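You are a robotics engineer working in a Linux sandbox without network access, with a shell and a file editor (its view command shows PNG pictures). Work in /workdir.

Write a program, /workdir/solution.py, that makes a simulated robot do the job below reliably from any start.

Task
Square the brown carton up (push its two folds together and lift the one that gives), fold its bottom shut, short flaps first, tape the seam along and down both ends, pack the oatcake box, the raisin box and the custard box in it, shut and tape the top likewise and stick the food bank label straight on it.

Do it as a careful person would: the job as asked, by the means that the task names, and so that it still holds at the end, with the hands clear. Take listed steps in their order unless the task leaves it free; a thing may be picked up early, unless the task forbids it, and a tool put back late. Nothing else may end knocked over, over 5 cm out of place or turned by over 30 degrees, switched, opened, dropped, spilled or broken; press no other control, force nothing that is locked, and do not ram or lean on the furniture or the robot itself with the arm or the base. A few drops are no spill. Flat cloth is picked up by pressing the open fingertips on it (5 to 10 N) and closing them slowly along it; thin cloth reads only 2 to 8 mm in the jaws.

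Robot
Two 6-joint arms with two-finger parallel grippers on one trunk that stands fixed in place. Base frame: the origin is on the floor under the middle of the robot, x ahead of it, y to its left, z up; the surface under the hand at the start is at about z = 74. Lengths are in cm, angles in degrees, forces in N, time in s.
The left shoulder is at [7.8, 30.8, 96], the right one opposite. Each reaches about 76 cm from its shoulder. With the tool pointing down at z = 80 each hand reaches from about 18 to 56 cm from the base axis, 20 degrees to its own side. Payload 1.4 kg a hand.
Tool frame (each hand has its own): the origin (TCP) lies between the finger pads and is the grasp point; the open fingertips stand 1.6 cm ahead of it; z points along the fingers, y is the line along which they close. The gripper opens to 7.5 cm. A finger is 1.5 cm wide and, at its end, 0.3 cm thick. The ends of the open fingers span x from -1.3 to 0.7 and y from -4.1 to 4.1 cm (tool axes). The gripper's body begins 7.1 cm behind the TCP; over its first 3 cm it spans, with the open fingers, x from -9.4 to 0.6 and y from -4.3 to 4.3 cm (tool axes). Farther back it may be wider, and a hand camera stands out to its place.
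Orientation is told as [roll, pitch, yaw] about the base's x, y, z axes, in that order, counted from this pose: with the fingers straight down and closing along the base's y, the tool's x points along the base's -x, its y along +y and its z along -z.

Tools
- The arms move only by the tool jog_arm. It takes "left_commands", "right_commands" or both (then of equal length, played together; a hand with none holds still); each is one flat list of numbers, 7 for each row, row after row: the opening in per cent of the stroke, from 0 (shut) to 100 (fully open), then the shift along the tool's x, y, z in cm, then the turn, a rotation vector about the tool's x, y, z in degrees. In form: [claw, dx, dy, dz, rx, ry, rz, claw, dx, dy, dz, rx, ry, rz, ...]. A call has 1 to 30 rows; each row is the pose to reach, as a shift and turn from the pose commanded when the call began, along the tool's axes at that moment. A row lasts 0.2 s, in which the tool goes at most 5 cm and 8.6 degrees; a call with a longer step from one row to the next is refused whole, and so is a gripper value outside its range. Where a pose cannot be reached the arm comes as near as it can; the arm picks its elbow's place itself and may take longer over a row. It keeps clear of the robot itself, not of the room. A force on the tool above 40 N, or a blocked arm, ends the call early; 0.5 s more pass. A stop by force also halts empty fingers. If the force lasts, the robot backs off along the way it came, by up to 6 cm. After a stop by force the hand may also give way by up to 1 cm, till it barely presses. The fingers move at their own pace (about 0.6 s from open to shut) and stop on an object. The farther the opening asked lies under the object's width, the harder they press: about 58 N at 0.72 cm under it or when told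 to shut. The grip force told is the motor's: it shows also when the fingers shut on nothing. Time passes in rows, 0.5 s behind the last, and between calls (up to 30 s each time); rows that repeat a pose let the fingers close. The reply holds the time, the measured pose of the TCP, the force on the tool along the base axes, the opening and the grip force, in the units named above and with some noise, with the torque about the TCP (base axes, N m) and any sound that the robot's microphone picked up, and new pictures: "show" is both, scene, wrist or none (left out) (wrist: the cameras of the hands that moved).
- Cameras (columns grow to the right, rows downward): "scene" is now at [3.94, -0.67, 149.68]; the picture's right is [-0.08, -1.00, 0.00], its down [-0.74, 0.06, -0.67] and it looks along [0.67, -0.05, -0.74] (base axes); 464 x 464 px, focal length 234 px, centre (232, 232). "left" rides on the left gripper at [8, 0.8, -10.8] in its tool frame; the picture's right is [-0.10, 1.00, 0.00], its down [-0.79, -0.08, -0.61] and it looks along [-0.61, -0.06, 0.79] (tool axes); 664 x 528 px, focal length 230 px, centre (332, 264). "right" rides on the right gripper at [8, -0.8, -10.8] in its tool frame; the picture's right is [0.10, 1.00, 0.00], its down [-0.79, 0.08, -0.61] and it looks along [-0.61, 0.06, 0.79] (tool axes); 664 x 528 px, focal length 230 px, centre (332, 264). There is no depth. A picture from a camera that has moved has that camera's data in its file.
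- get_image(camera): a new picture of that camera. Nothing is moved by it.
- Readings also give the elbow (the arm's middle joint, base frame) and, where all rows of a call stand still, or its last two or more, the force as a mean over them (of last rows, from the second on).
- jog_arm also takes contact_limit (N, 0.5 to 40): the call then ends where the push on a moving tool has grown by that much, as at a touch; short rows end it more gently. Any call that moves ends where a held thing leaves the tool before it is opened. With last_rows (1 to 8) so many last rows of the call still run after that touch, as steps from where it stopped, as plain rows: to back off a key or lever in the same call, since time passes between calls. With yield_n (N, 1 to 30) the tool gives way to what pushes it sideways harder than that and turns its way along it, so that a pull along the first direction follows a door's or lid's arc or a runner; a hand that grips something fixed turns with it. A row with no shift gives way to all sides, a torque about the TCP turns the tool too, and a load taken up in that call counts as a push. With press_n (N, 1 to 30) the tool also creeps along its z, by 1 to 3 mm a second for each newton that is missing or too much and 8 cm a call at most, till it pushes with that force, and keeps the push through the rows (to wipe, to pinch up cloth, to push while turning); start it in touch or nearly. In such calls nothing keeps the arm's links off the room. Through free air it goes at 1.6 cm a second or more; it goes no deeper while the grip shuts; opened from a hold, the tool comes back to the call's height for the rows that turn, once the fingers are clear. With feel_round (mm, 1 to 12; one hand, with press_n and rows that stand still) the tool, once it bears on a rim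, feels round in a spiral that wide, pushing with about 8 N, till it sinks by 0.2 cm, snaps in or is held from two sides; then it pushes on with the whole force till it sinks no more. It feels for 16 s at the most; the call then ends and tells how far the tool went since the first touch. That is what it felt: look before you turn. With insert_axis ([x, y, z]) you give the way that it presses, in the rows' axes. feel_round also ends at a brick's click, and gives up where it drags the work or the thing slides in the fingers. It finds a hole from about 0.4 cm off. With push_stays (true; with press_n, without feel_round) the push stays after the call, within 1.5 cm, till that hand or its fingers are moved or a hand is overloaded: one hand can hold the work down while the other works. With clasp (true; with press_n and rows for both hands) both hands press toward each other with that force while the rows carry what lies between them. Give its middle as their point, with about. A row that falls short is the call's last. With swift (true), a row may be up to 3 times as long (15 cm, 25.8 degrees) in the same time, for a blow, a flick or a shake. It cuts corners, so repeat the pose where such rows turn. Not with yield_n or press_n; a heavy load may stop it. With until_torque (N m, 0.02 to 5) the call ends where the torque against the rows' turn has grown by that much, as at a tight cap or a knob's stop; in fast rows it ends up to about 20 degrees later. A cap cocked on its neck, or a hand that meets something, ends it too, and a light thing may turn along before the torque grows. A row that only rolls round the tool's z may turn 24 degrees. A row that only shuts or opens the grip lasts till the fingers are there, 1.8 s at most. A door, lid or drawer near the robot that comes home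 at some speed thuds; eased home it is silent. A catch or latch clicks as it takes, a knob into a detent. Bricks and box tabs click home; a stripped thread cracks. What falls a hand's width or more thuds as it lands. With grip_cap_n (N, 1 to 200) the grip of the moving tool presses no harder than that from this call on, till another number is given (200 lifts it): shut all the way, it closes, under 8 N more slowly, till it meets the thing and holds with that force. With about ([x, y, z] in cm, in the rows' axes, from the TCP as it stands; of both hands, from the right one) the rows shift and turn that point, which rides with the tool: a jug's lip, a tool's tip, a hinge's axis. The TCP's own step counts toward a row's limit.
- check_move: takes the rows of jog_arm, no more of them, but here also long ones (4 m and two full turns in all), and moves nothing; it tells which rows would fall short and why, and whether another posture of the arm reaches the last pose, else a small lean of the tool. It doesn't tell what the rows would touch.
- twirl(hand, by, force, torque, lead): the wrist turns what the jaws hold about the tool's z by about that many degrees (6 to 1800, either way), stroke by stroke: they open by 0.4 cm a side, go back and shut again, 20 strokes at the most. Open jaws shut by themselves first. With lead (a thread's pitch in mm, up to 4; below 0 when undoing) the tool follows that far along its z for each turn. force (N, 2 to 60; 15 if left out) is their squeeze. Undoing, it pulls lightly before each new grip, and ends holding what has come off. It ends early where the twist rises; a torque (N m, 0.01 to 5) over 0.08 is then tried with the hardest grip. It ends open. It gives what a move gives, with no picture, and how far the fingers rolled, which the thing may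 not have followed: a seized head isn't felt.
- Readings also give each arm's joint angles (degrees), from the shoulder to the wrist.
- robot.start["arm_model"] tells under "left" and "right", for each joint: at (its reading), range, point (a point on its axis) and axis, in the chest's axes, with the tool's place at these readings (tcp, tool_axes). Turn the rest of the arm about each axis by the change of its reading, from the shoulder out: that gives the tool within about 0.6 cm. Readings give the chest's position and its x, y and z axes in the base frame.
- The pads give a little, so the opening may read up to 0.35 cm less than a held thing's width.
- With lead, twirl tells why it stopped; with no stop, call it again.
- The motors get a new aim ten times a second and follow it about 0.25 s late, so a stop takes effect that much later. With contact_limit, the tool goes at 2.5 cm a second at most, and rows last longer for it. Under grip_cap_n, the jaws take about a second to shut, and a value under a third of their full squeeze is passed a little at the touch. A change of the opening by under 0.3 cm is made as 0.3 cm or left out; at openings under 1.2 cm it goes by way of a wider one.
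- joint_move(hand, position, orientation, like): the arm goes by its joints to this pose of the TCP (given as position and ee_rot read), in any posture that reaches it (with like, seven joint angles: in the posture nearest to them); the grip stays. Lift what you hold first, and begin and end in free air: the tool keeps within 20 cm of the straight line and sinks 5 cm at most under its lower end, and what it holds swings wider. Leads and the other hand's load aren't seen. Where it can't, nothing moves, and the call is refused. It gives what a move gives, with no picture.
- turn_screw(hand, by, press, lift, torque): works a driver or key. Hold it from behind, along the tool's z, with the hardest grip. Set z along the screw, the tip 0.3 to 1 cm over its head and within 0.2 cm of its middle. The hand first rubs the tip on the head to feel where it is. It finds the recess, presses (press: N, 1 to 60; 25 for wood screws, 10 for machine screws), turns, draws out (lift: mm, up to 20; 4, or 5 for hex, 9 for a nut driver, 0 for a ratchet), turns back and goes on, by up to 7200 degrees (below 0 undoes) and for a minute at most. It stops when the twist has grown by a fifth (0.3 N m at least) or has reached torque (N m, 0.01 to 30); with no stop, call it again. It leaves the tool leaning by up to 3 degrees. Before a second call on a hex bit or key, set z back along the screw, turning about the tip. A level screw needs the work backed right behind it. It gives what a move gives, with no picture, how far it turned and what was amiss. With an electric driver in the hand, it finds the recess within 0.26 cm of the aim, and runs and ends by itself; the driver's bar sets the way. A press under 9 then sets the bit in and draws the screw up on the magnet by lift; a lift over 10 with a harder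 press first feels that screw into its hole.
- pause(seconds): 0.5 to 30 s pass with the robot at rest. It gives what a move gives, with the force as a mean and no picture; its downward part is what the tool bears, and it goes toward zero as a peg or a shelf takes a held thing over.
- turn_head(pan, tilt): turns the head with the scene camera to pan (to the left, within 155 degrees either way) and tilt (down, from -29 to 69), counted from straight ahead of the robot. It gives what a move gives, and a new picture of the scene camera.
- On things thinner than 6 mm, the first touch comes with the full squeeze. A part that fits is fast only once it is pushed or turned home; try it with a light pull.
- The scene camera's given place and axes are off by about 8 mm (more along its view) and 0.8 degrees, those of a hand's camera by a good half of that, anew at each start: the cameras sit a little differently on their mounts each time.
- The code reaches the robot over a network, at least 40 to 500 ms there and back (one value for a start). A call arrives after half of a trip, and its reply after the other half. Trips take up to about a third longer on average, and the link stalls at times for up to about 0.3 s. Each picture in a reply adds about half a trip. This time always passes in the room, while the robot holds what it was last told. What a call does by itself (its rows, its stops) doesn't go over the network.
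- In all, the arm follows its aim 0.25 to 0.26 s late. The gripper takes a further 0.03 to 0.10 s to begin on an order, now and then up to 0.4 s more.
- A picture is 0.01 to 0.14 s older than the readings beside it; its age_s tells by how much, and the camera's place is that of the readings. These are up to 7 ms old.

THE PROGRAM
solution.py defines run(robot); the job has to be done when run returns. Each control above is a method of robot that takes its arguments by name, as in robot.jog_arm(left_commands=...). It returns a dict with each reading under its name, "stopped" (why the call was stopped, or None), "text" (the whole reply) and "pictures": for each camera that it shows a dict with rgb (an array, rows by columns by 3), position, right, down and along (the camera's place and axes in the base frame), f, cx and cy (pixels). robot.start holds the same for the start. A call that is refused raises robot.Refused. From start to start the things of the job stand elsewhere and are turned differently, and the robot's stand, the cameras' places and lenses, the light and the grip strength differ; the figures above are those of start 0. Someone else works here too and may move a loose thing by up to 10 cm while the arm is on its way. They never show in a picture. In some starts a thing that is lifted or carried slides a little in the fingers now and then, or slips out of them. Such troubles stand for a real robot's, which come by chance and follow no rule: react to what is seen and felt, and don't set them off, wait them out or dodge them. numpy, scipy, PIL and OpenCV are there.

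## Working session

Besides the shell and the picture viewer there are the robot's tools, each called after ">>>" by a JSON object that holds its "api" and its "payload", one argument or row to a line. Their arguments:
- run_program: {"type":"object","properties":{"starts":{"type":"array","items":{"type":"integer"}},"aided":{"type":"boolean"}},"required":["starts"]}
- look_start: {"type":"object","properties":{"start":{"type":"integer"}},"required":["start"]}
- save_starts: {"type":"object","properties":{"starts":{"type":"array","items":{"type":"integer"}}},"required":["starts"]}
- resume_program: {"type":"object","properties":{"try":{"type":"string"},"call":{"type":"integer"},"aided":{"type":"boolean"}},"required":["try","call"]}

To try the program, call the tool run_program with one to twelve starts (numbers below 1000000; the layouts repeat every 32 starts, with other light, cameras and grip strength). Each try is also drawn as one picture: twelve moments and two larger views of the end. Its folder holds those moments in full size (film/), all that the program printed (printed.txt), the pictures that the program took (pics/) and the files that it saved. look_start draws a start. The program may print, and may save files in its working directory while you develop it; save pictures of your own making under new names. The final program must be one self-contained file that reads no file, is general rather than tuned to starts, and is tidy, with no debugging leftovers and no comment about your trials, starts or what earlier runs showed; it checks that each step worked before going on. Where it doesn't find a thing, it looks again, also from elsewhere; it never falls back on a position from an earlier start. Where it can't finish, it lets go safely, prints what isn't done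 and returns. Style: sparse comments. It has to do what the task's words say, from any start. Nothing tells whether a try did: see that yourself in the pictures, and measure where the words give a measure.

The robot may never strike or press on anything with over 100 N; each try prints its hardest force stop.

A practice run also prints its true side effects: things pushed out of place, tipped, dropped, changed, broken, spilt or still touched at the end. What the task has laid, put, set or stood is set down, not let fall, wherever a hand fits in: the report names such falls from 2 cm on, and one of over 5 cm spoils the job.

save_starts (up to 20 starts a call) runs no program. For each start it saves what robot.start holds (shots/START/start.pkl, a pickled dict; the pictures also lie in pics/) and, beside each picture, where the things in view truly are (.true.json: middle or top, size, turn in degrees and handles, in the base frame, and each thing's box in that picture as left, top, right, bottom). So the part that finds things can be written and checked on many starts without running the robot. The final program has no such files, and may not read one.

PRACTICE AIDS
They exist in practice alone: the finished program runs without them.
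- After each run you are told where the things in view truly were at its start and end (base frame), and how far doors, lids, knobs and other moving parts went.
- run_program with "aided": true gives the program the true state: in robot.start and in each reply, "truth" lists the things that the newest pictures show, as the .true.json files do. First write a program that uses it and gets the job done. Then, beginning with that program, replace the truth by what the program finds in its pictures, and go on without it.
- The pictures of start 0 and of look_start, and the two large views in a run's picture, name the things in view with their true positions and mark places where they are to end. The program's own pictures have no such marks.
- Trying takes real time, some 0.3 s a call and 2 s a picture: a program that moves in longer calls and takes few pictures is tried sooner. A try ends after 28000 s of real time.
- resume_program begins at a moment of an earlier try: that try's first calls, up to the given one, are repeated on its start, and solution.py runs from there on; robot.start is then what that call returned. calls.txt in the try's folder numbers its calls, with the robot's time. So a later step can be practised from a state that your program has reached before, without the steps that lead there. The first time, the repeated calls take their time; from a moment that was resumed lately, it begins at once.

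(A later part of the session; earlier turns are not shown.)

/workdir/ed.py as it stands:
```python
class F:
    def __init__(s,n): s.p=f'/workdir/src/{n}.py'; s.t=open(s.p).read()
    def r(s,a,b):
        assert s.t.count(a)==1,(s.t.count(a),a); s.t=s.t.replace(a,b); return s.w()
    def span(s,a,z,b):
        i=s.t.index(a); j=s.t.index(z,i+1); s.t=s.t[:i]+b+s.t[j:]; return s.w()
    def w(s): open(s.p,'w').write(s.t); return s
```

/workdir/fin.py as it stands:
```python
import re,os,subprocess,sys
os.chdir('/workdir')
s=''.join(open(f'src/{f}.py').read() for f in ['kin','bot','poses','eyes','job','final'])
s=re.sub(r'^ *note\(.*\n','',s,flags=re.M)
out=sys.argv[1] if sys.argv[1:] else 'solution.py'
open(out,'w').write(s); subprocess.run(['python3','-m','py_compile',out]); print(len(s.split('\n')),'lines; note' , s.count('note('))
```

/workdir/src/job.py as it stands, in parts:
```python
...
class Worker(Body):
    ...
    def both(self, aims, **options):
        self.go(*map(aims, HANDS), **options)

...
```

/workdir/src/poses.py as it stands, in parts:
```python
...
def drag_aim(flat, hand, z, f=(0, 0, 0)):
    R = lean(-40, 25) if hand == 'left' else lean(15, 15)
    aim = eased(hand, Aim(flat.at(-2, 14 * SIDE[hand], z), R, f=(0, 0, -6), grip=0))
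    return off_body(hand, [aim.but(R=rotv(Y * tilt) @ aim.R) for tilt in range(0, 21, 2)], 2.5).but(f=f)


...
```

```bash
cd /workdir && cat src/x5.py src/final.py src/main.py; cat src/bot.py
```

```text
def run(robot):
    b = restore(robot); flat, angle = b.find_fold()
    b.travel(*(drag_aim(flat, h, 6) for h in HANDS))
    for z in (6, 4, 3, 2, 1.5, 1, 0.6, 0.2):
        b.move(*(drag_aim(flat, h, z) for h in HANDS)); note(b, 'done', z, b.left.force, b.right.force, b.last['right_wrist_torque'])
    robot.get_image(camera='scene'); robot.get_image(camera='left'); robot.turn_head(pan=150, tilt=-20)


def run(robot):
    job = Job(robot)
    steps = job.plan()
    try:
        while steps:
            job.attempt(*steps[0][1:])
            del steps[0]
        print('The carton is packed, taped and labelled.')
    except Trouble as trouble:
        print(f"Stopped: {trouble}. Not done: {', '.join(step[0] for step in steps)}.")
        with suppress(Trouble):
            job.rest()

TAGS = 'begin clear room square upend short1 long1 tape1 tape2 topple upright pack1 pack2 pack3 short2 long2 tape3 tape4 label smooth stow'.split()
def run(robot):
    b = restore(robot) if RESUME else Job(robot); stages = list(zip(TAGS, b.plan()))
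    if RESUME: stages = stages[TAGS.index(STAGE) + 1:]
    for tag, (_, f, *args) in stages:
        try: b.attempt(f, *args, tries=TRIES)
        except Trouble as e: print('TROUBLE', tag, e, b.last['t']); break
        out(f"== {tag} {b.last['t']}", False); checkpoint(b, tag)
        if tag == UNTIL: break
    print('END', tag, b.last['t'])
    robot.get_image(camera='scene'); robot.turn_head(pan=150, tilt=-20)

# ---------------------------------------------------------------- motion

HANDS = ('left', 'right')
TCP, TIP = A(0, 0, 0), A(-0.1, 0, 1.6)
TABLE, CLEAR = 74.0, 3.0


class Trouble(Exception):
    pass


class Aim:
    """Where the tool point `at` is to be, the tool's axes, the force it exerts and the grip."""

    def __init__(self, p, R, at=TIP, f=(0, 0, 0), grip=None):
        self.p, self.R, self.at, self.f, self.grip = A(*p), R, A(*at), A(*f), grip

    def point(self, at):
        return self.p + self.R @ (at - self.at)

    def but(self, by=(0, 0, 0), **changes):
        aim = Aim(**{**vars(self), **changes})
        aim.p = aim.p + A(*by)
        return aim

    def joints(self, hand):
        return ik(hand, self.point(TCP), self.R)


REST = {hand: Aim((17, 47 * s, 101), lean(55 * s, 8), TCP) for hand, s in SIDE.items()}


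class Arm:
    def __init__(self, hand, reading):
        self.hand, self.load, self.held, self.loose, self.way_out = hand, None, None, False, []
        self.grip = 100 if reading[hand + '_grip_width'] > 7 else 0
        self.read(reading)
        self.settle()

    def read(self, reading):
        hand = self.hand
        self.p, self.R = A(*reading[hand + '_position']), rpy(*reading[hand + '_ee_rot'])
        self.force, self.width = A(*reading[hand + '_force']), reading[hand + '_grip_width']

    def settle(self, pressing=False):
        if not pressing:
            self.sent = self.p, self.R
        self.aim = Aim(self.p, self.R, TCP, grip=self.grip)
        self.q, self.play, self.trim = self.aim.joints(self.hand)[0], np.zeros(6), np.zeros(6)

    def point(self, at=None):
        return self.p + self.R @ (self.aim.at if at is None else at)

    def command(self, aim):
        """The pose to ask for, so that the soft joints come to rest at the aim."""
        q = aim.joints(self.hand)[0]
        self.play = np.clip(self.play + (q - self.q) / 0.12, -1, 1)
        self.trim = self.trim * np.exp(-norm(q - self.q) / 40)
        self.q, self.aim, self.grip = q, aim, aim.grip
        ask = q + self.play * FRICTION + self.trim + give(self.hand, q, aim.p, aim.f)
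        if self.load:
            ask += give(self.hand, q, aim.point(self.load[1]), self.load[0] * Z)
        return fk(self.hand, np.clip(ask, LIMITS[:, 0] + 0.7, LIMITS[:, 1] - 0.7))


def between(hand, a, b, t, swing):
    f = a.f + (b.f - a.f) * t
    if swing:
        qa, qb = a.joints(hand)[0], b.joints(hand)[0]
        p, R = fk(hand, qa + (qb - qa) * t)
        return Aim(p + R @ b.at, R, b.at, f, b.grip)
    start = a.point(b.at)
    return Aim(start + (b.p - start) * t, a.R @ rotv(logr(a.R.T @ b.R) * t), b.at, f, b.grip)


def span(a, b, step, turn):
    return max(norm(b[0] - a[0]) / step, norm(logr(a[1].T @ b[1])) / turn)


class Body:
    def __init__(self, robot):
        self.robot, self.last = robot, robot.start
        self.arm = {hand: Arm(hand, robot.start) for hand in HANDS}
        self.left, self.right = self.arm['left'], self.arm['right']
        self.table, self.things = Block((65, -10, TABLE - 10), 0, (90, 150, 10)), {}

    def blocks(self, *without):
        return [self.table] + [b for name, b in self.things.items() if name not in without]

    def take(self, reply):
        self.last = reply
        for arm in self.arm.values():
            arm.read(reply)
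        return reply

    def move(self, left=None, right=None, step=4.0, turn=7.5, hold=0, swing=False, **options):
        """Runs the hands through their aims together; False if the robot stopped short."""
        ways = {h: list(w) if isinstance(w, (list, tuple)) else [w]
                for h, w in zip(HANDS, (left, right)) if w is not None}
        rows = {h: [] for h in ways}
        for k in range(max(map(len, ways.values()))):
            legs, count = {}, 1
            for h, way in ways.items():
                a, b = self.arm[h].aim, way[min(k, len(way) - 1)]
                b = b.but(grip=a.grip) if b.grip is None else b
                poses = [between(h, a, b, t, swing) for t in np.linspace(0, 1, 5 if swing else 2)]
                poses = [(m.point(TCP), m.R) for m in poses]
                length = sum(span(p, q, step, turn) for p, q in zip(poses, poses[1:]))
                legs[h], count = (a, b), max(count, int(np.ceil(max(length, norm(b.f - a.f) / 2.5))))
            for i in range(1, count + 1):
                for h, (a, b) in legs.items():
                    rows[h].append((*self.arm[h].command(between(h, a, b, i / count, swing)), b.grip))
        return self.play({h: r + r[-1:] * hold for h, r in rows.items()}, **options)

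    def play(self, rows, **options):
        queue, at = [], {h: self.arm[h].sent for h in rows}
        for row in zip(*rows.values()):
            row = dict(zip(rows, row))
            count = int(max(span(at[h], row[h], 4.9, 8.4) for h in row)) + 1
            for t in np.arange(1, count + 1) / count:
                queue.append({h: (at[h][0] + (p - at[h][0]) * t, at[h][1] @ rotv(logr(at[h][1].T @ R) * t), grip)
                              for h, (p, R, grip) in row.items()})
            at = row
        for i in range(0, len(queue), 30):
            part, commands = queue[i:i + 30], {}
            for h in rows:
                p, R = self.arm[h].sent
                commands[h + '_commands'] = [float(v) for row in part for v in
                                             (row[h][2], *(R.T @ (row[h][0] - p)), *logr(R.T @ row[h][1]))]
                self.arm[h].sent = part[-1][h][:2]
            try:
                reply = self.take(self.robot.jog_arm(**commands, **options))
            except self.robot.Refused:
                reply = {'stopped': 'refused', 'text': ''}
            lost = re.search(r'row (\d+) \((\w+) hand\): the held thing left', reply['text'])
            if lost and self.arm[lost[2]].loose:
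                return self.play_on(queue[i + int(lost[1]) - 1:], **options)
            short = re.findall(r'short by ([\d.]+) cm and ([\d.]+) degrees', reply['text'])
            if reply['stopped'] or any(float(cm) > 1 or float(degrees) > 5 for cm, degrees in short):
                for h in HANDS if reply['stopped'] else rows:
                    self.arm[h].settle(pressing=not reply['stopped'] and self.arm[h].aim.f.any())
                return False
        return True

    def play_on(self, queue, **options):
        """The jaws can't tell whether they hold paper or loose card, so such a stop means nothing."""
        rows = {h: [row.get(h, (*arm.sent, arm.grip)) for row in queue] for h, arm in self.arm.items()}
        for arm in self.arm.values():
            arm.sent = arm.p, arm.R
        return self.play(rows, **options)

    def steady(self, *hands, within=0.15, tries=3):
        """Trims the joints of hands in free air until the readings meet the aims."""
        for _ in range(tries):
            rows = {}
            for h in hands:
                arm = self.arm[h]
                if norm(arm.point(arm.aim.at) - arm.aim.p) > within:
                    error = arm.q - ik(h, arm.p, arm.R)[0]
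                    off = np.abs(error) > 0.1
                    arm.trim = arm.trim + np.where(off & (arm.play * error > 0), np.clip(error, -3, 3), 0)
                    arm.play = np.where(off, np.sign(error), arm.play)
                    rows[h] = [(*arm.command(arm.aim), arm.grip)]
            if not rows or not self.play(rows):
                break

    def shape(self, hand, q):
        arm = self.arm[hand]
        s = balls(hand, q, arm.grip * 0.075)
        if arm.held is None:
            return s
        p, R = fk(hand, q)
        return np.vstack([s, np.column_stack([p + arm.held[:, :3] @ R.T, arm.held[:, 3]])])

    def leeway(self, q, hands):
        s = {h: self.shape(h, q[h]) for h in HANDS}
        moving = np.vstack([s[h] for h in hands])
        return min(apart(*s.values()) - 1, off_plate(moving) + 1, *(b.gap(moving) for b in self.blocks()))

    def routes(self, start, goal):
        def raised(q, by, hands):
            return {h: q[h] + A(0, -by, 0, 0, 0, 0) * (h in hands) for h in HANDS}

        both = [h for h in HANDS if goal[h] is not start[h]]
        rest = {h: REST[h].joints(h)[0] if h in both else start[h] for h in HANDS}
        stops = [[]] + [[{**start, h: goal[h]}] for h in both if len(both) == 2] + [[rest], [rest, {**goal, 'left': rest['left']}]]
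        for middle in stops:
            for up, down in ((0, 0), (0, 10), (10, 0), (10, 10), (10, 22), (22, 10), (22, 22), (35, 35)):
                way = [start, *middle, goal]
                path = [start]
                for a, b in zip(way, way[1:]):
                    hands = [h for h in HANDS if a[h] is not b[h]]
                    path += [raised(a, up, hands)] * (up > 0) + [raised(b, down, hands)] * (down > 0) + [b]
                yield path

    def travel(self, left=None, right=None, **options):
        """Swings the hands to their aims on a way that keeps clear of everything known."""
        aims = {h: aim for h, aim in zip(HANDS, (left, right)) if aim is not None}
        if any(aim.joints(h)[1] < -6 for h, aim in aims.items()):
            raise Trouble('a place is out of reach')
        for h, aim in aims.items():
            self.arm[h].grip = max(self.arm[h].grip, aim.grip or 0)
        start = {h: self.arm[h].q for h in HANDS}
        goal = {**start, **{h: aim.joints(h)[0] for h, aim in aims.items()}}
        ends = [(q, min(self.leeway(q, aims), CLEAR) - 0.4) for q in (start, goal)]
        best = -np.inf, None
        for path in self.routes(start, goal):
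            worst = 0
            for a, b in zip(path, path[1:]):
                count = int(max(np.abs(a[h] - b[h]).max() for h in aims) / 4) + 2
                for t in np.arange(1, count + 1) / count:
                    q = {h: a[h] + (b[h] - a[h]) * t for h in HANDS}
                    need = min(CLEAR, *(gap + 0.04 * max(norm(q[h] - end[h]) for h in aims) for end, gap in ends))
                    worst = min(worst, self.leeway(q, aims) - need)
                    if worst < best[0]:
                        break
            if worst > best[0]:
                best = worst, path
            if worst == 0:
                break
        if best[0] < -2:
            raise Trouble('no free way for the arms')
        ways = {h: [Aim(*fk(h, q[h]), TCP, grip=aim.grip) for q in best[1][1:-1]] + [aim] for h, aim in aims.items()}
        if not self.move(**ways, swing=True, **options):
            raise Trouble('an arm was stopped on its way')

    def rest(self, *hands):
        away = [h for h in hands or HANDS if norm(self.arm[h].q - REST[h].joints(h)[0]) > 1]
        if away:
            self.travel(**{h: REST[h] for h in away})
        for h in away:
            self.align(self.arm[h])

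    def align(self, arm):
        """Gives the robot a whole pose again if the rows, which are relative, have drifted off it."""
        if span((arm.aim.point(TCP), arm.aim.R), (arm.p, arm.R), 0.7, 2) > 1:
            note(self, 'align', arm.hand, arm.sent[0] - arm.p, logr(arm.sent[1].T @ arm.R))
            try:
                self.take(self.robot.joint_move(hand=arm.hand, position=arm.sent[0].tolist(), orientation=to_rpy(arm.sent[1]).tolist(),
                                                like=np.insert(arm.q, 2, 0).tolist()))
            except self.robot.Refused:
                arm.settle()
            note(self, 'align', arm.hand, arm.sent[0] - arm.p, logr(arm.sent[1].T @ arm.R))
```

>>> {"api": "resume_program", "payload": {
  "try": "167_start2066",
  "call": 75,
  "aided": true
}}

```text
start 2066: the program ran to its end; ended at 120 s after 14 calls; force stops 0; side effects: wj carton back is still touched; wj carton left is still touched; picture: runs/168_start2066/film.png
truly, at the start (base frame, cm): brown carton middle [38.9, -15.7, 74.2], turned -97.0 degrees; oatcake box middle [27.0, 14.4, 76.0], turned 83.0 degrees; brown carton inside top [34.4, -15.2, 81.8], turned -97.0 degrees; raisin box middle [38.3, 5.5, 75.8], turned -98.0 degrees; custard box middle [47.0, 7.4, 76.1], turned -91.0 degrees; food bank label middle [59.6, 6.5, 81.5], turned -56.0 degrees; brown carton back bottom flap middle [28.3, -29.5, 75.1], turned to 0.0 degrees (shut 90.0, open 0.0); brown carton back wall middle [37.1, -30.6, 75.1], turned to 178.0 degrees (shut 90.0, open 0.0); brown carton front bottom flap middle [30.1, -14.6, 74.2], turned to 0.0 degrees (shut 90.0, open 0.0); brown carton left bottom flap middle [30.9, -11.2, 74.8], turned to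 0.0 degrees (shut 90.0, open 0.0); brown carton left wall middle [39.3, -12.2, 74.8], turned to 2.0 degrees (shut 90.0, open 0.0); brown carton back top flap middle [45.9, -31.6, 75.1], turned to 0.0 degrees (shut 90.0, open 0.0); brown carton front top flap middle [47.7, -16.7, 74.2], turned to 0.0 degrees (shut 90.0, open 0.0); brown carton left top flap middle [47.7, -13.2, 74.8], turned to 0.0 degrees (shut 90.0, open 0.0); red tape gun middle [41.2, -53.9, 76.9], turned 25.0 degrees
truly, at the end (base frame, cm): brown carton middle [38.9, -15.7, 74.3], turned -97.0 degrees; brown carton inside top [34.5, -15.2, 81.9], turned -97.0 degrees; food bank label middle [62.5, 8.5, 81.5], turned -57.0 degrees; brown carton left wall middle [39.3, -12.2, 74.9], turned to 2.0 degrees (shut 90.0, open 0.0); brown carton left bottom flap middle [30.9, -11.2, 74.9], turned to 0.0 degrees (shut 90.0, open 0.0); brown carton right bottom flap middle [28.3, -33.1, 74.4], turned to -0.0 degrees (shut 90.0, open 0.0); brown carton back wall middle [37.2, -30.6, 75.1], turned to 178.0 degrees (shut 90.0, open 0.0); brown carton front bottom flap middle [30.1, -14.7, 74.3], turned to 0.0 degrees (shut 90.0, open 0.0); brown carton back bottom flap middle [28.3, -29.5, 75.1], turned to 0.0 degrees (shut 90.0, open 0.0); brown carton left top flap middle [47.8, -13.2, 74.9], turned to 0.0 degrees (shut 90.0, open 0.0); brown carton back top flap middle [46.0, -31.6, 75.1], turned to 0.0 degrees (shut 90.0, open 0.0); brown carton front top flap middle [47.7, -16.7, 74.3], turned to -0.0 degrees (shut 90.0, open 0.0); red tape gun middle [41.2, -53.9, 76.9], turned 25.0 degrees; label feeder middle [64.7, 9.9, 77.7], turned -57.0 degrees; carton leaflet middle [74.8, -43.5, 87.3],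 turned -86.0 degrees
truly, parts that move: brown carton back bottom flap turns from 90 (shut) to 0 (open) degrees: 0 at the start, 0 to 0 on the way, 0 at the end; brown carton back wall turns from 90 (shut) to 0 (open) degrees: 178 at the start, 178 to 178 on the way, 178 at the end; brown carton front bottom flap turns from 90 (shut) to 0 (open) degrees: 0 at the start, 0 to 0 on the way, 0 at the end; brown carton left bottom flap turns from 90 (shut) to 0 (open) degrees: 0 at the start, 0 to 0 on the way, 0 at the end; brown carton left wall turns from 90 (shut) to 0 (open) degrees: 2 at the start, 2 to 2 on the way, 2 at the end; brown carton back top flap turns from 90 (shut) to 0 (open) degrees: 0 at the start, 0 to 0 on the way, 0 at the end; brown carton front top flap turns from 90 (shut) to 0 (open) degrees: 0 at the start, 0 to 0 on the way, -0 at the end; brown carton left top flap turns from 90 (shut) to 0 (open) degrees: 0 at the start, 0 to 0 on the way, 0 at the end
[done t112] 6 [-2.9 3.8 0.3] [0.2 -1.2 2.5] [-0.03, 0.03, -0.03] Le[0.1 -0.3 0.2] Re[-0.3 0.1 -0. ] lw=2
[done t112] 4 [1.6 -0.1 1.6] [1.6 -1.5 2. ] [0.06, 0.13, -0.03] Le[0. -0.3 0.3] Re[-0.3 0.1 -0. ] lw=2
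[done t113] 3 [1.8 -3.6 0.7] [-0.4 0.2 2.5] [0.02, 0.13, -0.05] Le[0. -0.2 0. ] Re[-0.2 0.1 0.1] lw=2
[done t114] 2 [-2.3 2.2 2.5] [-0.1 -1.6 3.3] [0.03, 0.11, 0.04] Le[0. -0.1 0.2] Re[-0.2 0.2 0. ] lw=2
[done t115] 1.50 [0.2 2. 2.5] [-0.3 0.1 2.7] [0.0, 0.1, 0.0] Le[-0.1 -0.1 0.1] Re[-0.1 0.2 0.1] lw=2
[done t116] 1 [0.5 -0.7 1.8] [-0.2 -0.2 2.9] [-0.06, 0.04, 0.0] Le[-0.1 -0.1 0.2] Re[-0.2 0.1 0.1] lw=2
[done t116] 0.60 [-1.5 1.2 5.5] [-1.1 0.1 7.6] [0.03, 0.02, -0.05] Le[-0.1 -0.1 0.5] Re[-0.2 0.1 0.5] lw=2
[done t117] 0.20 [-2.  1.9 7.1] [-3.9 -0.9 12.3] [0.05, 0.1, 0.03] Le[-0. -0.1 0.9] Re[-0.1 0.1 0.8] lw=2
```

```bash
cd /workdir && sed -n 430,1044p src/job.py
```

```text
    def tip_up(self, lying, spot):
        """Takes the lying carton by its upper near flap, draws it upright and carries it to the spot."""
        near = Block(lying.at(spot.foot[0] - lying.at(lying.size[0] / 2 + WIDE)[0]), lying.yaw, lying.size)
        goal = Block(spot.at(-lying.size[0] / 2 - WIDE - 1, np.clip(near.foot[1] - spot.foot[1], 0, 5) * self.limp), spot.yaw, lying.size)
        way = [upend_aim(lying, 0, 50, -3, grip=100).but((0, -3, 2)), upend_aim(lying, 0, 45, -2.5, 0, 100), upend_aim(lying, 0, up=0, grip=100)]
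        self.travel(right=way[0])
        self.confirm_carton()
        self.right.way_out, self.right.loose = way[::-1], True
        self.go(right=way[1:], step=2)
        self.go(right=[upend_aim(lying, 0, up=0, grip=45), upend_aim(lying, 10, grip=32), upend_aim(lying, 20, grip=20)], step=1.5)
        self.go(right=upend_aim(lying, 20), hold=4, grip_cap_n=20)
        note(self, 'pinched', self.right.width)
        if not 0.1 < self.right.width < 1:
            raise Trouble('missed the flap')
        self.right.way_out, self.right.loose = [upend_aim(near, 70, 55, -4, grip=100)], False
        self.go(right=[upend_aim(blend(lying, near, min((a - 20) / 40, 1)), a, up=a / 55) for a in range(27, 91, 9)], step=2, turn=3)
        note(self, 'stood')
        self.right.way_out = []
        start, end = (upend_aim(place, 90, up=2.6) for place in (near, goal))
        self.go(right=[start, end.but(Y * np.clip(end.p[1] - start.p[1], -2, 2)), end], step=1.2, turn=3)
        note(self, 'carried')
        self.go(right=[upend_aim(goal, 90, up=0.3), upend_aim(goal, 90, up=0.3, grip=50)], step=1, hold=2)
        self.go(right=[upend_aim(goal, 90, 60, -5, grip=70), upend_aim(goal, 90, 50, -6, grip=70).but((-2, -3, 0))], step=1.5)

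    def stand_up(self, hinge, form):
        upright = LIMP_FORM if self.limp else standing(hinge, 0, 0, 0)
        for _ in range(5):
            carton = self.find_carton(form, upright) if self.hinge == hinge else self.find_carton(form)
            right = upright if self.hinge == hinge and self.sight.open_above(carton) else form
            if self.form is not right:
                carton = self.find_carton(right)
            if right is upright:
                return
            propped = carton.fit < 0.94 and spacing(carton, self.things['feeder']) < 1
            if propped or abs(carton.yaw) > 20 or self.slack('right', [upend_aim(carton, 0, up=0, grip=100)], 'carton') < -0.5:
                self.swing(A(max(43, self.edge + carton.size[0] / 2 + 1.4), -4, TABLE), -carton.yaw, True)
            else:
                self.hinge = hinge
                self.tip_up(carton, self.spot)
                self.expect(self.spot, upright)
        raise Trouble('the carton did not stand up')

    # ------------------------------------------------------------ moving the carton

    def clasp(self, aim, force):
        """Brings both fingertips onto opposite walls; returns how far out of their aims they bear."""
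        self.travel(*(aim(h, 3.5, 0).but(Z * 2.5) for h in HANDS))
        self.confirm_carton()
        self.both(lambda h: aim(h, 1.5, 0), step=2)
        self.steady(*HANDS)
        self.both(lambda h: [aim(h, 0, 0), aim(h, -0.3, min(force, 4))], step=0.7)
        out = np.mean([(self.arm[h].point() - aim(h, 0, 0).p) @ (aim(h, 1, 0).p - aim(h, 0, 0).p) for h in HANDS])
        note(self, 'clasp', round(out, 2))
        if abs(out) > 1.2:
            raise Trouble('the fingers did not meet the walls')
        return out

    def swing(self, goal, turn, lying=False):
        """Holds two opposite walls between shut fingertips, slides the carton and turns it as far as the arms allow."""
        def aim(h, out, f, t=0, up=0):
            centre = carton.foot + (goal - carton.foot) * t + Z * ((LYING[2] if lying else self.hinge) - 2.8 + up)
            return clasp_aim(centre, way + by * t, reach, h, 40 if lying or carton.size[2] < self.hinge + 6 else 48, out, f, lead * (t > 0))

        carton = self.things['carton']
        pairs = [(90 + wrap(carton.yaw + offset, 180), reach) for offset, reach in ((0, LONG), (90, WIDE))[:2 - lying]]
        strokes = [(np.clip(way + turn, 45, 135) - way, way, reach) for way, reach in pairs if abs(way - 90) < 53 or lying]
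        by, way, reach = min(strokes, key=lambda s: abs(turn - s[0]))
        lead, force = np.clip(by / 5, -1, 1) * (0.3 + 0.55 * len(self.packed)), 2.5 if self.limp else 5 + 0.7 * len(self.packed)
        out = self.clasp(aim, force)
        self.both(lambda h: [aim(h, out, force, t) for t in np.linspace(0, 1, 9)], step=1, hold=1)
        note(self, 'swung')
        self.both(lambda h: [aim(h, out, 0, 1), aim(h, 2, 0, 1), aim(h, 2.5, 0, 1, 3)], step=1)
        self.expect(Block(goal, carton.yaw + by, carton.size))

    def shove(self, by):
        """Pushes the carton away, or draws it nearer, by the two ends of a long wall."""
        carton, way = self.things['carton'], np.sign(by)
        goal = Block(carton.foot + X * by, 0, carton.size)
        self.travel(*(shove_aim(carton, h, way, 3).but((0, 2 * SIDE[h], 2)) for h in HANDS))
        self.confirm_carton()
        self.both(lambda h: shove_aim(carton, h, way, 1.5), step=2)
        self.steady(*HANDS)
        push = X * way * 0.5 * len(self.packed)
        self.both(lambda h: [shove_aim(place, h, way).but(f=push) for place in (carton, goal)], step=0.7, hold=1)
        self.both(lambda h: [shove_aim(goal, h, way, 1.5), shove_aim(goal, h, way, 2).but((0, 4 * SIDE[h], 3))], step=1.5)
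        self.expect(goal)

    def position(self, place=None, taped_end=False):
        """Brings the standing carton square onto its place; if asked, with its taped end to the left."""
        for _ in range(9):
            carton, goal = self.find_carton(), (place or self.spot).foot
            turn, off = -carton.yaw, carton.foot - goal
            if taped_end and self.sight.taped(carton, self.hinge + 0.3, -1) > self.sight.taped(carton, self.hinge + 0.3, 1) + 0.3:
                turn = (turn + 200) % 360 - 20 if abs(turn) < 20 else wrap(turn + 180)
            cramped = off[0] > 3 and min(self.slack(h, [shove_aim(carton, h, -1, 3)], 'carton') for h in HANDS) < 0
            if abs(turn) > 8 or abs(off[1]) > 3 or cramped:
                self.swing(goal, turn)
            elif not max(-1.6, self.edge + 8 - goal[0]) < off[0] < np.clip(42 - goal[0], 1.6, 3):
                self.shove(-off[0])
            else:
                return carton
        raise Trouble('the carton does not come into place')

    def topple(self):
        """Lets the shut carton down on its far side, pivoting between two fingertips."""
        def aim(h, out, f, angle=0):
            return topple_aim(carton, edge, h, angle, out, f)

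        carton = self.find_carton(standing(UPTURNED))
        if self.sight.taped(carton, UPTURNED + 0.3, 1) < 0.3:
            return
        carton, edge = self.position(), self.spot.at(-6)
        out = self.clasp(aim, 7.5)
        self.both(lambda h: [aim(h, out, 7.5, a) for a in range(0, 91, 10)], step=1, hold=2)
        note(self, 'toppled')
        self.both(lambda h: [aim(h, out, 0, 90), aim(h, 2, 0, 90), aim(h, 3.5, 0, 90).but(Z * 3)], step=1)
        self.expect(Block(edge + X * LYING[0] / 2, 0, LYING), LYING_FORM)
        carton = self.find_carton(LYING_FORM)
        if self.sight.taped(carton, LYING[2], 1) > 0.3:
            raise Trouble('the carton did not tip over')

    # ------------------------------------------------------------ flaps

    def touch_flaps(self, aims, confirm=True):
        """Brings fingertips onto flaps; aims gives their poses by how far off the card they are."""
        self.travel(**aims(3))
        if confirm:
            self.confirm_carton()
        self.go(**aims(1.5))
        self.steady(*aims(0))
        self.go(**aims(0), step=1)

    def crease(self, carton, long, hands, angles, brace=None):
        """Folds flaps, matching the fingers' push to how far they lag; a hand that braces the carton feels it slide."""
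        others = {h: arm.aim.but(p=arm.point()) for h, arm in self.arm.items() if h not in hands and arm.aim.f.any()}
        push, resist, slide, down, across = 5.5 if long else 4, 0, 0, dict.fromkeys(hands, 0), carton.W @ X
        near = long and 'left' in hands
        for angle in angles:
            for _ in range(5 if angle < 70 else 3):
                aims = {h: flap_aim(carton, self.hinge, h, long, angle, 0, push, down[h]) for h in hands}
                sideways = sum(aim.f for aim in aims.values()) * (0.6, 0.6, 0) + across * resist
                self.go(**{h: aim.but(across * np.clip(slide, -1, 1)) for h, aim in aims.items()},
                        **{h: aim.but(f=aim.f - sideways) for h, aim in others.items()}, step=1)
                slide = (self.arm[brace].point() - others[brace].p) @ across if brace else 0
                off = {h: self.arm[h].point(aim.at) - aim.p - across * slide for h, aim in aims.items()}
                lag = np.mean([flap_axes(carton, h, long, angle)[0] @ off[h] for h in hands])
                note(self, 'crease' if long else 'crs', angle, round(lag, 2), round(push, 1), round(resist, 1), A(*down.values()), 'brown carton')
                for h in hands:
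                    down[h] = np.clip(down[h] + 1.5 * (off[h][2] - lag * sin(angle)), -(4.5 if near else 2) * max(cos(angle), 0), 3)
                if not long and angle < 80:
                    lag = max(flap_axes(carton, h, long, angle - 15)[0] @ off[h] for h in hands) - 0.2
                push = np.clip(push + 1.8 * lag, 5.5 if near and angle < 70 else 2, 12 if long else 7)
                resist = np.clip(resist + 2 * slide, -5, 5)
                if lag < 0.45:
                    break
            if not -5 < lag < 2 or min(flap_axes(carton, h, long, angle)[1] @ off[h] for h in hands) < -3:
                raise Trouble('a flap does not follow the finger')

    def feel_flap(self, carton, start):
        """The carton's place as the left hand feels it: a light push bends the unfolded near flap by a known little."""
        if start:
            return carton
        aim = flap_aim(carton, self.hinge, 'left', True, 12, 0, 5.5)
        self.go(aim, step=1)
        ahead = (aim.p - self.left.point()) @ flap_axes(carton, 'left', True, 12)[0]
        note(self, 'felt', ahead)
        return Block(carton.at(np.clip(1.5 * ahead, -0.3, 1.5)), carton.yaw, carton.size)

    def leave_flaps(self, carton, long, angles):
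        self.go(**{h: [flap_aim(carton, self.hinge, h, long, a, 1.5) for a in np.linspace(angle - 12, 45, 5)] for h, angle in angles.items()}, step=1.5)

    def fold_short(self):
        """Bends the short flaps well past level, so that they stay down; boxes inside stop the right one."""
        def within_reach(hand):
            return self.slack(hand, [flap_aim(carton, self.hinge, hand, False, *at) for at in ((0, 3), (90, 0), (159, 0))], 'carton') > 0.5

        carton, before, open_form = self.find_carton(), self.form, standing(self.hinge, 0, 0, 0)
        if not (self.limp and abs(carton.yaw) < 18 and all(map(within_reach, HANDS))):
            carton = self.position()
        deep = ['left'] if self.packed else HANDS
        self.touch_flaps(lambda out: {h: flap_aim(carton, self.hinge, h, False, 0, out) for h in HANDS})
        self.crease(carton, False, HANDS, (14, 24, 34, 46, 60, 75, 92))
        self.crease(carton, False, deep, (110, 130, 147, 159))
        self.wait(4)
        self.leave_flaps(carton, False, {h: 159 if h in deep else 92 for h in HANDS})
        self.both(lambda h: flap_aim(carton, self.hinge, h, False, 40, 4), step=2)
        note(self, 'short')
        carton = self.find_carton(standing(self.hinge, 90, 0, 0), open_form)
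        if self.form is open_form:
            self.expect(carton, before)
            raise Trouble('a short flap still stands')
        self.limp = False

    def long_flaps(self):
        """Finds the carton, and by how much its near and its far flap are folded."""
        forms = {standing(self.hinge, 90, near, far): far for near, far in product((0, 25, 53), repeat=2)}
        carton = self.find_carton(*forms)
        note(self, 'flaps', self.sight.near_flap(carton, self.hinge), forms[self.form], self.sight.far_flap(carton, self.hinge))
        return self.sight.near_flap(carton, self.hinge), min(forms[self.form], self.sight.far_flap(carton, self.hinge))

    def fold_far(self, carton, start):
        """The right hand folds the empty carton's far flap while the left one braces the near wall."""
        def flap(*more):
            return flap_aim(carton, self.hinge, 'right', True, *more)

        def wall(*more):
            return flap_aim(carton, self.hinge, 'left', True, 0, *more).but(carton.W @ A(0, -5, -7.3))

        self.touch_flaps(lambda out: {'left': wall(out), 'right': flap(start, out)})
        self.go(wall(0, 1))
        self.crease(carton, True, ['right'], [a for a in LONG_STEPS if a > start], 'left')
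        self.go(wall(0), flap(90, 0, 9))
        self.wait(4)
        self.leave_flaps(carton, True, {'right': 90})
        self.go(wall(3), self.right.aim.but((-1, -6, 3)), step=2)

    def fold_near(self, carton, start):
        """The left hand folds the near flap while the right one holds the carton down by the far one."""
        def press(z, f=0):
            return Aim(carton.at(2.8 + min(z, 3) ** 2 / 9, -4, self.hinge + z), carton.W @ lean(90, 32), f=-Z * f, grip=0)

        self.touch_flaps(lambda out: {'left': flap_aim(carton, self.hinge, 'left', True, start, out + 0.7), 'right': press(4 + out)})
        self.go(right=[press(2, 3), press(0.4, 8), press(0.4, 15)], step=1)
        felt = self.feel_flap(carton, start)
        self.crease(felt, True, ['left'], [a for a in LONG_STEPS if a > start], 'right')
        self.go(flap_aim(felt, self.hinge, 'left', True, 90, 0, 9), press(0.4, 9))
        self.wait(4)
        self.leave_flaps(felt, True, {'left': 90})
        self.go(self.left.aim.but((0, 3, 3)), [press(0.4), press(7), press(7).but(-Y * 5)], step=1.5)

    def fold_near_packed(self, carton, start):
        """The right hand keeps its short flap down till the near flap is over it."""
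        def short(*more):
            return flap_aim(carton, self.hinge, 'right', False, *more).but(carton.W @ X * 2.6, R=carton.W @ lean(90, 32), at=TIP, grip=0)

        self.touch_flaps(lambda out: {'left': flap_aim(carton, self.hinge, 'left', True, start, out), 'right': short(45, out)})
        self.go(right=[short(70, 0, 2), short(95, 0, 5), short(95, 0, 11)], step=1)
        note(self, 'anchor')
        if self.right.point()[2] < self.right.aim.p[2] - 1.3:
            self.go(right=short(125, 0, 0, 11), step=1)
        felt = self.feel_flap(carton, start)
        self.crease(felt, True, ['left'], [a for a in LONG_STEPS[:8] if a > start])
        self.go(right=[short(85), short(50, 3), short(30, 5)], step=1.5)
        self.crease(felt, True, ['left'], LONG_STEPS[8:])
        self.go(flap_aim(felt, self.hinge, 'left', True, 90, 0, 10))
< truncated lines 246-332 >
... the tape gun from')

    def grip_gun(self, gun, width):
        self.go(right=self.right.aim.but(grip=0), hold=4, grip_cap_n=200)
        note(self, 'gun', self.right.width)
        if abs(self.right.width - width) > 1.1:
            raise Trouble('missed the tape gun')
        aim, rim = self.right.aim, gun.rim()
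        del self.things['gun']
        self.right.held = np.column_stack([(rim[:, :3] - aim.p) @ aim.R, rim[:, 3]])
        self.right.load = 4.5, (gun.at(10.3, 0, 2.1) - aim.p) @ aim.R

    def lay_gun(self, place, aim, *away):
        self.travel(right=aim.but(Z * 8), step=3, turn=6)
        note(self, 'gundown', 'red tape gun', self.right.p, self.right.width)
        self.go(right=[aim.but(Z * 3), aim.but(Z * 0.5)], step=1.2)
        self.right.held = self.right.load = self.put_down = None
        self.move(right=aim.but(Z * 0.2), step=1)
        self.move(right=aim.but(Z * 0.2, grip=away[0].grip), hold=3)
        self.things['gun'] = place
        self.go(right=away, step=1.5)

    def fetch_gun(self, gun):
        """Brings a fallen gun a step on: from its wrong side onto its edge, from there onto its right side, and then back."""
        def carried(aim, place):
            turn = place.axes @ gun.axes.T
            down = Aim(place.hub + turn @ (aim.p - gun.hub), turn @ aim.R, TCP, grip=0)
            return [down] + [down.but(Z * up - down.R[:, 2] * 4.5, grip=100) for up in (0, 8)]

        def rating(aim, place):
            room = min(place.rim()[:, 0].min() - self.edge - 5, *(b.gap(place.rim()) - 3 for b in self.blocks('gun')[1:]))
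            room = min(room, self.slack('right', carried(aim, place), 'gun'), 0.5 if place.lie[0] == 180 else 3)
            return room + reach[aim] - norm(place.hub - self.gun_home.at(6)) / 20

        roll = gun.lie[0]
        goals = {0: [(40, (0, 0))], 90: [(65, (24, gun.lie[1]))], 180: [(-115, (267, 51)), (55, (180, 0))]}[roll]
        reach = {aim: min(self.slack('right', [aim], 'gun'), 1) for aim in (fallen_aim(gun, turn) for turn in (0, 180))}
        places = [Tumbled((x, y, TABLE), yaw + by, lie) for (yaw, lie), x, y, by in product(goals, range(38, 60, 3), range(-52, -33, 4), (0, -15, 15))]
        aim, place = max(product(reach, places), key=lambda way: rating(*way))
        note(self, 'fetch', gun.lie, gun.foot, gun.yaw, gun.fit, 'red tape gun', place.foot, place.yaw, rating(aim, place))
        above = eased('right', aim.but(Z * 7))
        self.travel(right=above)
        self.go(right=eased('right', aim.but(Z * 4.5)))
        self.steady('right')
        self.go(right=aim, step=1)
        self.grip_gun(gun, 5.4 if roll == 90 else 2.5)
        self.put_down = lambda: self.lay_gun(place, *carried(aim, place))
        self.go(right=above.but(grip=0), step=2)
        self.put_down()
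        self.fallen = roll > 0
        self.survey()

    def ready_gun(self):
        self.survey()
        self.gun_home = self.gun_home or self.things['gun']
        for _ in range(8):
            gun = self.things['gun']
            if self.fallen:
                self.fetch_gun(gun)
            elif self.gun_slack(gun) < 1:
                self.swivel_gun(self.gun_station(gun))
            else:
                return
        raise Trouble('the tape gun does not come to lie within reach')

    def stow_gun(self):
        """Leaves the gun as it was found."""
        for _ in range(3):
            self.survey()
            gun, home = self.things['gun'], self.gun_home
            if norm(gun.at(9.5) - home.at(9.5)) < 3 and abs(wrap(gun.yaw - home.yaw)) < 15:
                return
            self.swivel_gun(home)
        raise Trouble('the tape gun is not back in its place')

    def take_gun(self):
        gun = self.things['gun']
        self.travel(right=gun_aim(gun, 8))
        self.go(right=gun_aim(gun, 3.5))
        seen = self.confirm_gun(gun)
        self.go(right=gun_aim(seen, 3))
        self.steady('right')
        self.go(right=gun_aim(seen), step=1.2)
        place = seen if self.gun_slack(gun) > 2 else self.gun_station(gun)
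        self.grip_gun(seen, 2.5)
        self.put_down = lambda: self.lay_gun(place, gun_aim(place, 0, 0), gun_aim(place, 8))
        self.go(right=gun_aim(seen, 8, 0), step=2)
        note(self, 'gunup', 'red tape gun', self.right.p)

    def run_tape(self, carton):
        """Lays tape up the right end wall and along the seam to just past its middle."""
        def aim(y, *more):
            aside = np.interp(y, (1 - LONG, 2.5 - LONG, 3), A(0.1, 0.3, 0.46) * askew - (0.4, 0.45, 0.6))  # pressed on, the gun straightens
            return roller_aim(carton, self.hinge, roller, y, *more).but(carton.W @ X * aside)

        def roll(y, z, fy=0, fz=0, **options):
            self.go(hold_aim(carton, self.hinge, 0.4, 15, 0.6 * fy), aim(y, z, fy, fz), step=0.7, **options)
            at = carton.W.T @ (self.right.point(roller) - carton.at(z=self.hinge))
            note(self, 'roll', round(y, 1), round(z, 1), fy, fz, at)
            return at[1:]

        roller, askew, low, off = GUN_GRIP.T @ (ROLLER - HANDLE), 0, max(-6.5, 5 - self.hinge), -LONG - 5
        beside = aim(off - 4, 6 - self.hinge).but(X * max(self.edge + 15 - carton.foot[0], 0))
        self.travel(right=beside.but(R=rotv(Y * 15) @ beside.R), step=3, turn=6)
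        self.go(right=aim(off, 4.2), step=2.5)
        self.steady('right')
        seen = self.peer('left').roller(carton, self.hinge, off)
        note(self, 'roller', seen is not None and seen - self.right.point(roller))
        if seen is None:
            raise Trouble('the tape gun sits askew in the hand')
        roller, askew = self.right.R.T @ (seen - self.right.p), (seen - self.right.point(roller)) @ carton.W @ X
        self.go(right=aim(off + 0.7, low), step=2)
        self.steady('right')
        self.right.way_out = [aim(off, 0), aim(off - 1, 5)]
        for y in np.arange(off + 3, off + 9, 0.8):
            wall = roll(y, low, hold=1)[0]
            if y - wall > 1.3:
                break
        else:
            raise Trouble('the roller did not meet the wall')
        for press in (7, 9, 11):
            pressed = min(roll(wall, low, press)[0], wall + press / 6.5)
            roll(pressed, low, press)
            roll(pressed, -1, press)
            if re.search(r'heard:.*\brip', self.last['text']):
                break
            for at in ((wall - 1.5, -1), (wall - 1.5, low), (wall, low)):
                roll(*at)
        else:
            raise Trouble('the tape does not catch on the wall')
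        for z in np.arange(-0.2, 4.5, 0.6):
            y, top = roll(wall, z, 2.5)
            if y > wall + 1.8:
                break
        else:
            raise Trouble('the roller did not get over the edge')
        top = min(top, 1.6)
        roll(wall + 2.8, top + 0.5)
        self.steady('right', within=0.3)
        roll(wall + 2.8, top - 0.3, 0, -2)
        for y in (2.6, 2.4):
            top = roll(wall + y, top - 0.3, 0, -press - 0.8)[1] + 0.2
        if top < -0.7:
            raise Trouble('the roller slipped off the edge')
        self.right.way_out = []
        roll(wall + 14.4, top, 0.9, -press - 0.8)
        self.go(right=[aim(wall + 14.4, top), aim(wall + 13, top + 4), aim(wall + 4, top + 6)], step=1.2)

    def tape_end(self, second):
        self.ready_gun()
        carton = self.position(taped_end=second)
        self.hold(carton)
        self.take_gun()
        self.run_tape(carton)
        self.put_down()
        self.go([hold_aim(carton, self.hinge, 0.4), hold_aim(carton, self.hinge, 5)], step=1.2)
        self.travel(REST['left'], inspect_aim(carton, self.hinge))
        down, before = self.peer('right').tape_down(carton, self.hinge), self.form
        carton = self.find_carton(standing(self.hinge), before)
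        along = min(self.sight.taped(carton, self.hinge + 0.3, side) for side in (-1, 1)[:1 + second])
        note(self, 'taped', along, down)
        if along < 0.9 or down < 3:
            self.expect(carton, before)
            raise Trouble('the tape does not cover the seam and the end')
        self.expect(carton, standing(self.hinge))

    # ------------------------------------------------------------ packing

    def put_in(self, name):
        options = pack_grasps(name)
        for _ in range(4):
            carton = self.position()
            if self.grasps(name, options):
                break
            if not self.park(name):
                self.draw(name)
        else:
            raise Trouble(f'no hold on the {name}')
        aims = pack_way(carton, BOXES[name], len(self.packed))
        self.lift_box(name, self.grasps(name, options)[0])
        self.travel(aims[0], step=3)
        self.steady('left')
        self.confirm_carton()
        for i, aim in enumerate(aims[1:]):
            self.left.way_out = aims[i::-1]
            self.go(aim, step=1.2)
            note(self, 'pack', name)
            short = self.left.p[2] - aim.p[2]
            if short > 3:
                raise Trouble(f'the {name} does not go in')
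        if len(self.packed) == 1 and short > 1.2:  # a finger stands on the first box: edge that one aside
            self.go([aims[-1].but(carton.W @ A(x, 0, short + z)) for x, z in ((0, 0), (-1.8, 0), (-1.8, 0.8), (0, 0.8))] + aims[-1:], step=0.8)
            note(self, 'pack', name, 'aside')
        self.release(1)
        self.leave('left')
        note(self, 'pack', name)

    def inside(self, name):
        carton = self.things['carton']
        self.travel(pack_way(carton, BOXES[name], len(self.packed))[0])
        return bool(self.peer('left').patches(name, Block(carton.foot, carton.yaw, (15, 22, 8)), 8, 2))

    def pack(self, name):
        if name in self.things or not self.inside(name):  # a box that slipped may have landed inside
            self.put_in(name)
            if not self.inside(name):
                raise Trouble(f'the {name} is not in the carton')
        self.packed.append(name)

    # ------------------------------------------------------------ label

    def take_label(self):
        """Pinches the end that overhangs the feeder and peels the label off; returns the hand and its tilt."""
        def rating(hand, tilt):
            way = [label_aim(label, hand, *at, 50, tilt) for at in ((-3, 2), (1.4, -0.7), (2.3, 0.7), (-2, 12))]
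            return min(self.slack(hand, way, 'feeder'), 2.5) - tilt / 50

        self.find_label(True)
        label = self.label
        hand, tilt = max(product(HANDS, (48, 55, 62, 68)), key=lambda way: rating(*way) - (way[1] < 55))
        self.travel(**{hand: label_aim(label, hand, -3, 2, 50, tilt)})
        label = self.unmoved('label', label, self.peer(hand).label_again(label, self.arm[hand].R), 2.5)
        self.one(hand, label_aim(label, hand, -1.2, 0.9, 50, tilt))
        self.steady(hand)
        self.one(hand, label_aim(label, hand, 1.4, -0.7, 50, tilt), step=1)
        self.arm[hand].loose = True
        self.one(hand, label_aim(label, hand, 1.8, -0.1, 12, tilt), hold=2)
        self.one(hand, label_aim(label, hand, 2.3, 0.7, 0, tilt), hold=5, grip_cap_n=15)
        note(self, 'pinch', hand, tilt, 'food bank label')
        self.one(hand, [label_aim(label, hand, 1.7, 4, 0, tilt), label_aim(label, hand, -2, 12, 0, tilt)], step=1.5)
        self.arm[hand].held = np.array([[0, 0, 4, 4], [0, 1.5 * SIDE[hand], 8.5, 4]])
        return hand, tilt

    def stick_label(self):
        limit = self.things['feeder'].corners()[:, 0].min() - 21
        carton = self.position(Block((max(min(39, limit), self.edge + 9, 33), -1, TABLE), 0, LABEL))
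        hand, tilt = self.holder = self.holder or self.take_label()
        other, s = HANDS[hand == 'left'], SIDE[hand]
        hover = Block(carton.at(-2.5, 5 * s, UPRIGHT + 0.2), carton.yaw, LABEL)
        self.travel(**{hand: stick_aim(hover, hand, tilt, -3, 11)})
        self.steady(hand)
        self.confirm_carton()
        end = Block(hover.at(0, -5.5 * s, 3), hover.yaw, LABEL)
        seen = self.sight.label_end(end, s)
        note(self, 'over', 'food bank label', carton.yaw, seen and seen.foot - end.foot, seen and seen.yaw)
        self.arm[hand].held = self.holder = None
        if seen is None:
            self.arm[hand].loose = False
            raise Trouble('the label is not in the hand')
        place = Block(carton.at(3.35, 0, UPRIGHT + 0.2), carton.yaw - np.clip(0.6 * wrap(seen.yaw - carton.yaw, 90), -4, 4), LABEL)
        self.one(hand, stick_aim(place, hand, tilt, -3, 10.5))
        self.steady(hand)
        self.one(hand, [stick_aim(place, hand, tilt, -9.7 * (1 - cos(a)), 0.7 + 9.7 * sin(a)) for a in (48, 36, 24, 12, 0)], step=0.8)
        note(self, 'laid', 'food bank label')
        self.travel(**{other: rub_aim(place, other, 0, 4, 5)})
        self.one(other, [rub_aim(place, other, 0, *more) for more in ((3.8, 0), (3.8, 0, 6), (3.8, 1), (0.3, 1.5), (0.3, 0), (0.3, 0, 9))], step=1)
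        self.one(hand, stick_aim(place, hand, tilt, 0.3, 1.2, 20), hold=3)
        self.one(hand, [stick_aim(place, hand, tilt, 4.5, 1.2, 20), stick_aim(place, hand, tilt, 12, 6, 20)], step=0.8)
        self.arm[hand].loose = False
        self.one(other, [rub_aim(place, other, 0, 0.3, up) for up in (0, 1.5, 6)], step=1.5)

    def smooth_label(self):
        """Presses the label down all over, and checks that it lies straight."""
        carton = self.position()
        label = self.sight.stuck_label(carton, Block(carton.at(z=UPRIGHT + 0.2), carton.yaw, LABEL))
        note(self, 'done', 'food bank label', carton.yaw, label and label.foot - carton.foot, label and label.yaw)
        if label is None or abs(wrap(label.yaw - carton.yaw, 180)) > 8:
            raise Trouble('the label does not lie straight on the top')
        self.travel(rub_aim(label, 'left', 0, -3.8, 4))
        self.confirm_carton()
        for y, x in product((-3.8, 0, 3.8), (-2.2, 2.2)):
            self.go([rub_aim(label, 'left', x, y, *more) for more in ((1.5,), (0,), (0, 6), (0,), (1.5,))], step=1.5)
        self.go(self.left.aim.but(Z * 4))

    def plan(self):
        def shut(end):
            return [(f'fold the {end} short flaps', self.fold_short), (f'fold the {end} long flaps', self.fold_long),
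                    (f'tape one end of the {end}', self.tape_end, False), (f'tape the other end of the {end}', self.tape_end, True)]

        return [('find the things', self.begin), ('clear the table', self.clear_table), ('make room', self.make_room),
                ('square the carton up', self.square_up), ('stand it on end', self.stand_up, UPTURNED, TUBE_FORM), *shut('bottom'),
                ('tip it over', self.topple), ('stand it upright', self.stand_up, UPRIGHT, LYING_FORM),
                *((f'pack the {name}', self.pack, name) for name in BOXES), *shut('top'),
                ('stick the label on', self.stick_label), ('press the label down', self.smooth_label), ('put the tape gun back', self.stow_gun)]
```

```bash
cd /workdir && python3 - <<'E'
from ed import F
F('job').r("""        self.both(lambda h: drag_aim(flat, h, 0.2), step=1.5)
""","""        self.both(lambda h: drag_aim(flat, h, 1.8), step=1.5)
        self.both(lambda h: drag_aim(flat, h, 0.2), step=0.5)
""")
E
grep -n "drag_aim(flat, h, 1.8)" src/job.py; rm -rf src_bak168; cp -r src src_bak168; python3 fin.py; grep -n "def along_seam" -A48 src/eyes.py; cat tmp/ends.py
```

```text
335:        self.both(lambda h: drag_aim(flat, h, 1.8), step=1.5)
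2130 lines; note 0
427:    def along_seam(self, carton, hinge):
428-        """A view from the carton's left end, set right by the carton's own edges."""
429-        def crossing(pixels):
430-            card = sample(self.mask['card'] * cv2.dilate(own, KERNEL), pixels)
431-            inner, outer = (cv2.blur(np.float32(v), (7, 1)) for v in (card, (1 - card) * sample(self.seen, pixels)))
432-            step = inner[:, :-8] * outer[:, 8:]
433-            return (step - np.abs(np.arange(-36, 37)) / 150).argmax(1) + 4, step.max(1) > 0.6
434-
435-        ways, own = carton.W.T, np.zeros_like(self.seen)
436-        columns, rows = blobs(cv2.morphologyEx(self.mask['card'], cv2.MORPH_OPEN, KERNEL))[0].T
437-        own[rows, columns] = 1
438-        edges = [(carton.at(s * WIDE, y, hinge + 0.1), ways[0] * s, ways[1]) for y in np.arange(-6, 11, 0.5) for s in (1, -1)]
439-        edges += [(carton.at(s * WIDE, LONG, hinge - z), ways[0] * s, ways[2]) for z in np.arange(0.5, 9, 0.4) for s in (1, -1)]
440-        edges += [(carton.at(s * x, -LONG, hinge + 0.2), ways[2], ways[0]) for x in np.arange(4, 7.1, 0.3) for s in (1, -1)]
441-        return View(self.view.picture, fit_mount(self.view.picture, edges, crossing, (3.5, 3, 2, 2), A(4, 4, 4, 20, 20, 20)))
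442-
443-    def roller(self, carton, hinge, y):
444-        """The middle of the roller as it hangs beyond the carton's right end, from the tape that runs round it."""
445-        view, xs, zs = self.along_seam(carton, hinge), np.arange(-8, 8, 0.15), np.arange(-1, 8, 0.15)
446-        warmth = sample(self.mask['warmth'], view.pixels([[carton.at(x, y + 0.7, hinge + z) for z in zs] for x in xs]))
447-        end = np.pad(np.ones((32, 10), np.float32), ((6, 6), (4, 0)))
448-        score = cv2.matchTemplate(np.float32(warmth), end / end.sum() - (1 - end) / (1 - end).sum(), cv2.TM_CCORR)
449-        i, k = np.unravel_index(score.argmax(), score.shape)
450-        if score.max() < 0.04:
451-            return None
452-        return carton.at(xs[i + 21] - self.seam(view, carton, hinge, y + 0.7) / 2, y, hinge + zs[k + 4] + 0.7)
453-
454-    def seam(self, view, carton, hinge, beyond):
455-        """How far aside the dark line of the seam heads, by the time it is beyond the right end."""
456-        xs = np.arange(-2.6, 2.7, 0.1)
457-        lines = [[carton.at(x * (LONG - y) / (LONG - beyond), y, hinge + 0.2) for y in np.arange(-10, -3.9, 0.25)] for x in xs]
458-        light = sample(self.mask['light'], view.pixels(lines)).mean(1)
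459-        dip = 1 - light[6:-6] / np.minimum(light[:-12], light[12:])
460-        return xs[dip.argmax() + 6] * (dip.max() > 0.06)
461-
462-    def label_end(self, guess, side):
463-        """The free end of the held label, against the card below it; the hand is on the given side."""
464-        xs, ys = np.arange(-6, 6, 0.15), np.arange(-4, 4, 0.15)
465-        paper = 1 - self.share('card', [[guess.at(x, side * y) for y in ys] for x in xs])
466-        k = np.argmax(paper.sum(0) * 0.15 > 4.5)
467-        run = paper[:, k + 2:k + 6].mean(1) if 0 < k < len(ys) - 9 else xs * 0
468-        if not 6 < run.sum() * 0.15 < 9.5:
469-            return None
470-        middle = xs @ run / run.sum() - 0.5
471-        rows = np.abs(xs - middle) < 3.1
472-        slope, y = np.polyfit(xs[rows] - middle, side * (ys[k + 8] - paper[rows, :k + 8].sum(1) * 0.15), 1)
473-        return Block(guess.at(middle, y), guess.yaw + heading((1, slope)), LABEL)
474-
475-    def stuck_label(self, carton, place):
import sys,glob,os
from PIL import Image,ImageDraw
ds=sorted(glob.glob(f'/workdir/runs/{sys.argv[1]}_start*'),key=lambda d:int(d.split('start')[1]))
S=4; W,H=85*S,85*S; M=Image.new('RGB',(W*4,H*((len(ds)+3)//4)))
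for i,d in enumerate(ds):
    ps=sorted(glob.glob(d+'/pics/*_scene.png'),key=lambda f:int(os.path.basename(f).split('_')[0]))
    p=ps[-2] if os.path.exists(d+'/full.txt') else ps[-1]
    im=Image.open(p).crop((190,165,275,250)).resize((W,H),Image.BICUBIC); ImageDraw.Draw(im).text((3,3),d.split('start')[1],fill='red')
    M.paste(im,(i%4*W,i//4*H))
M.save('/workdir/tmp/m.png')
```

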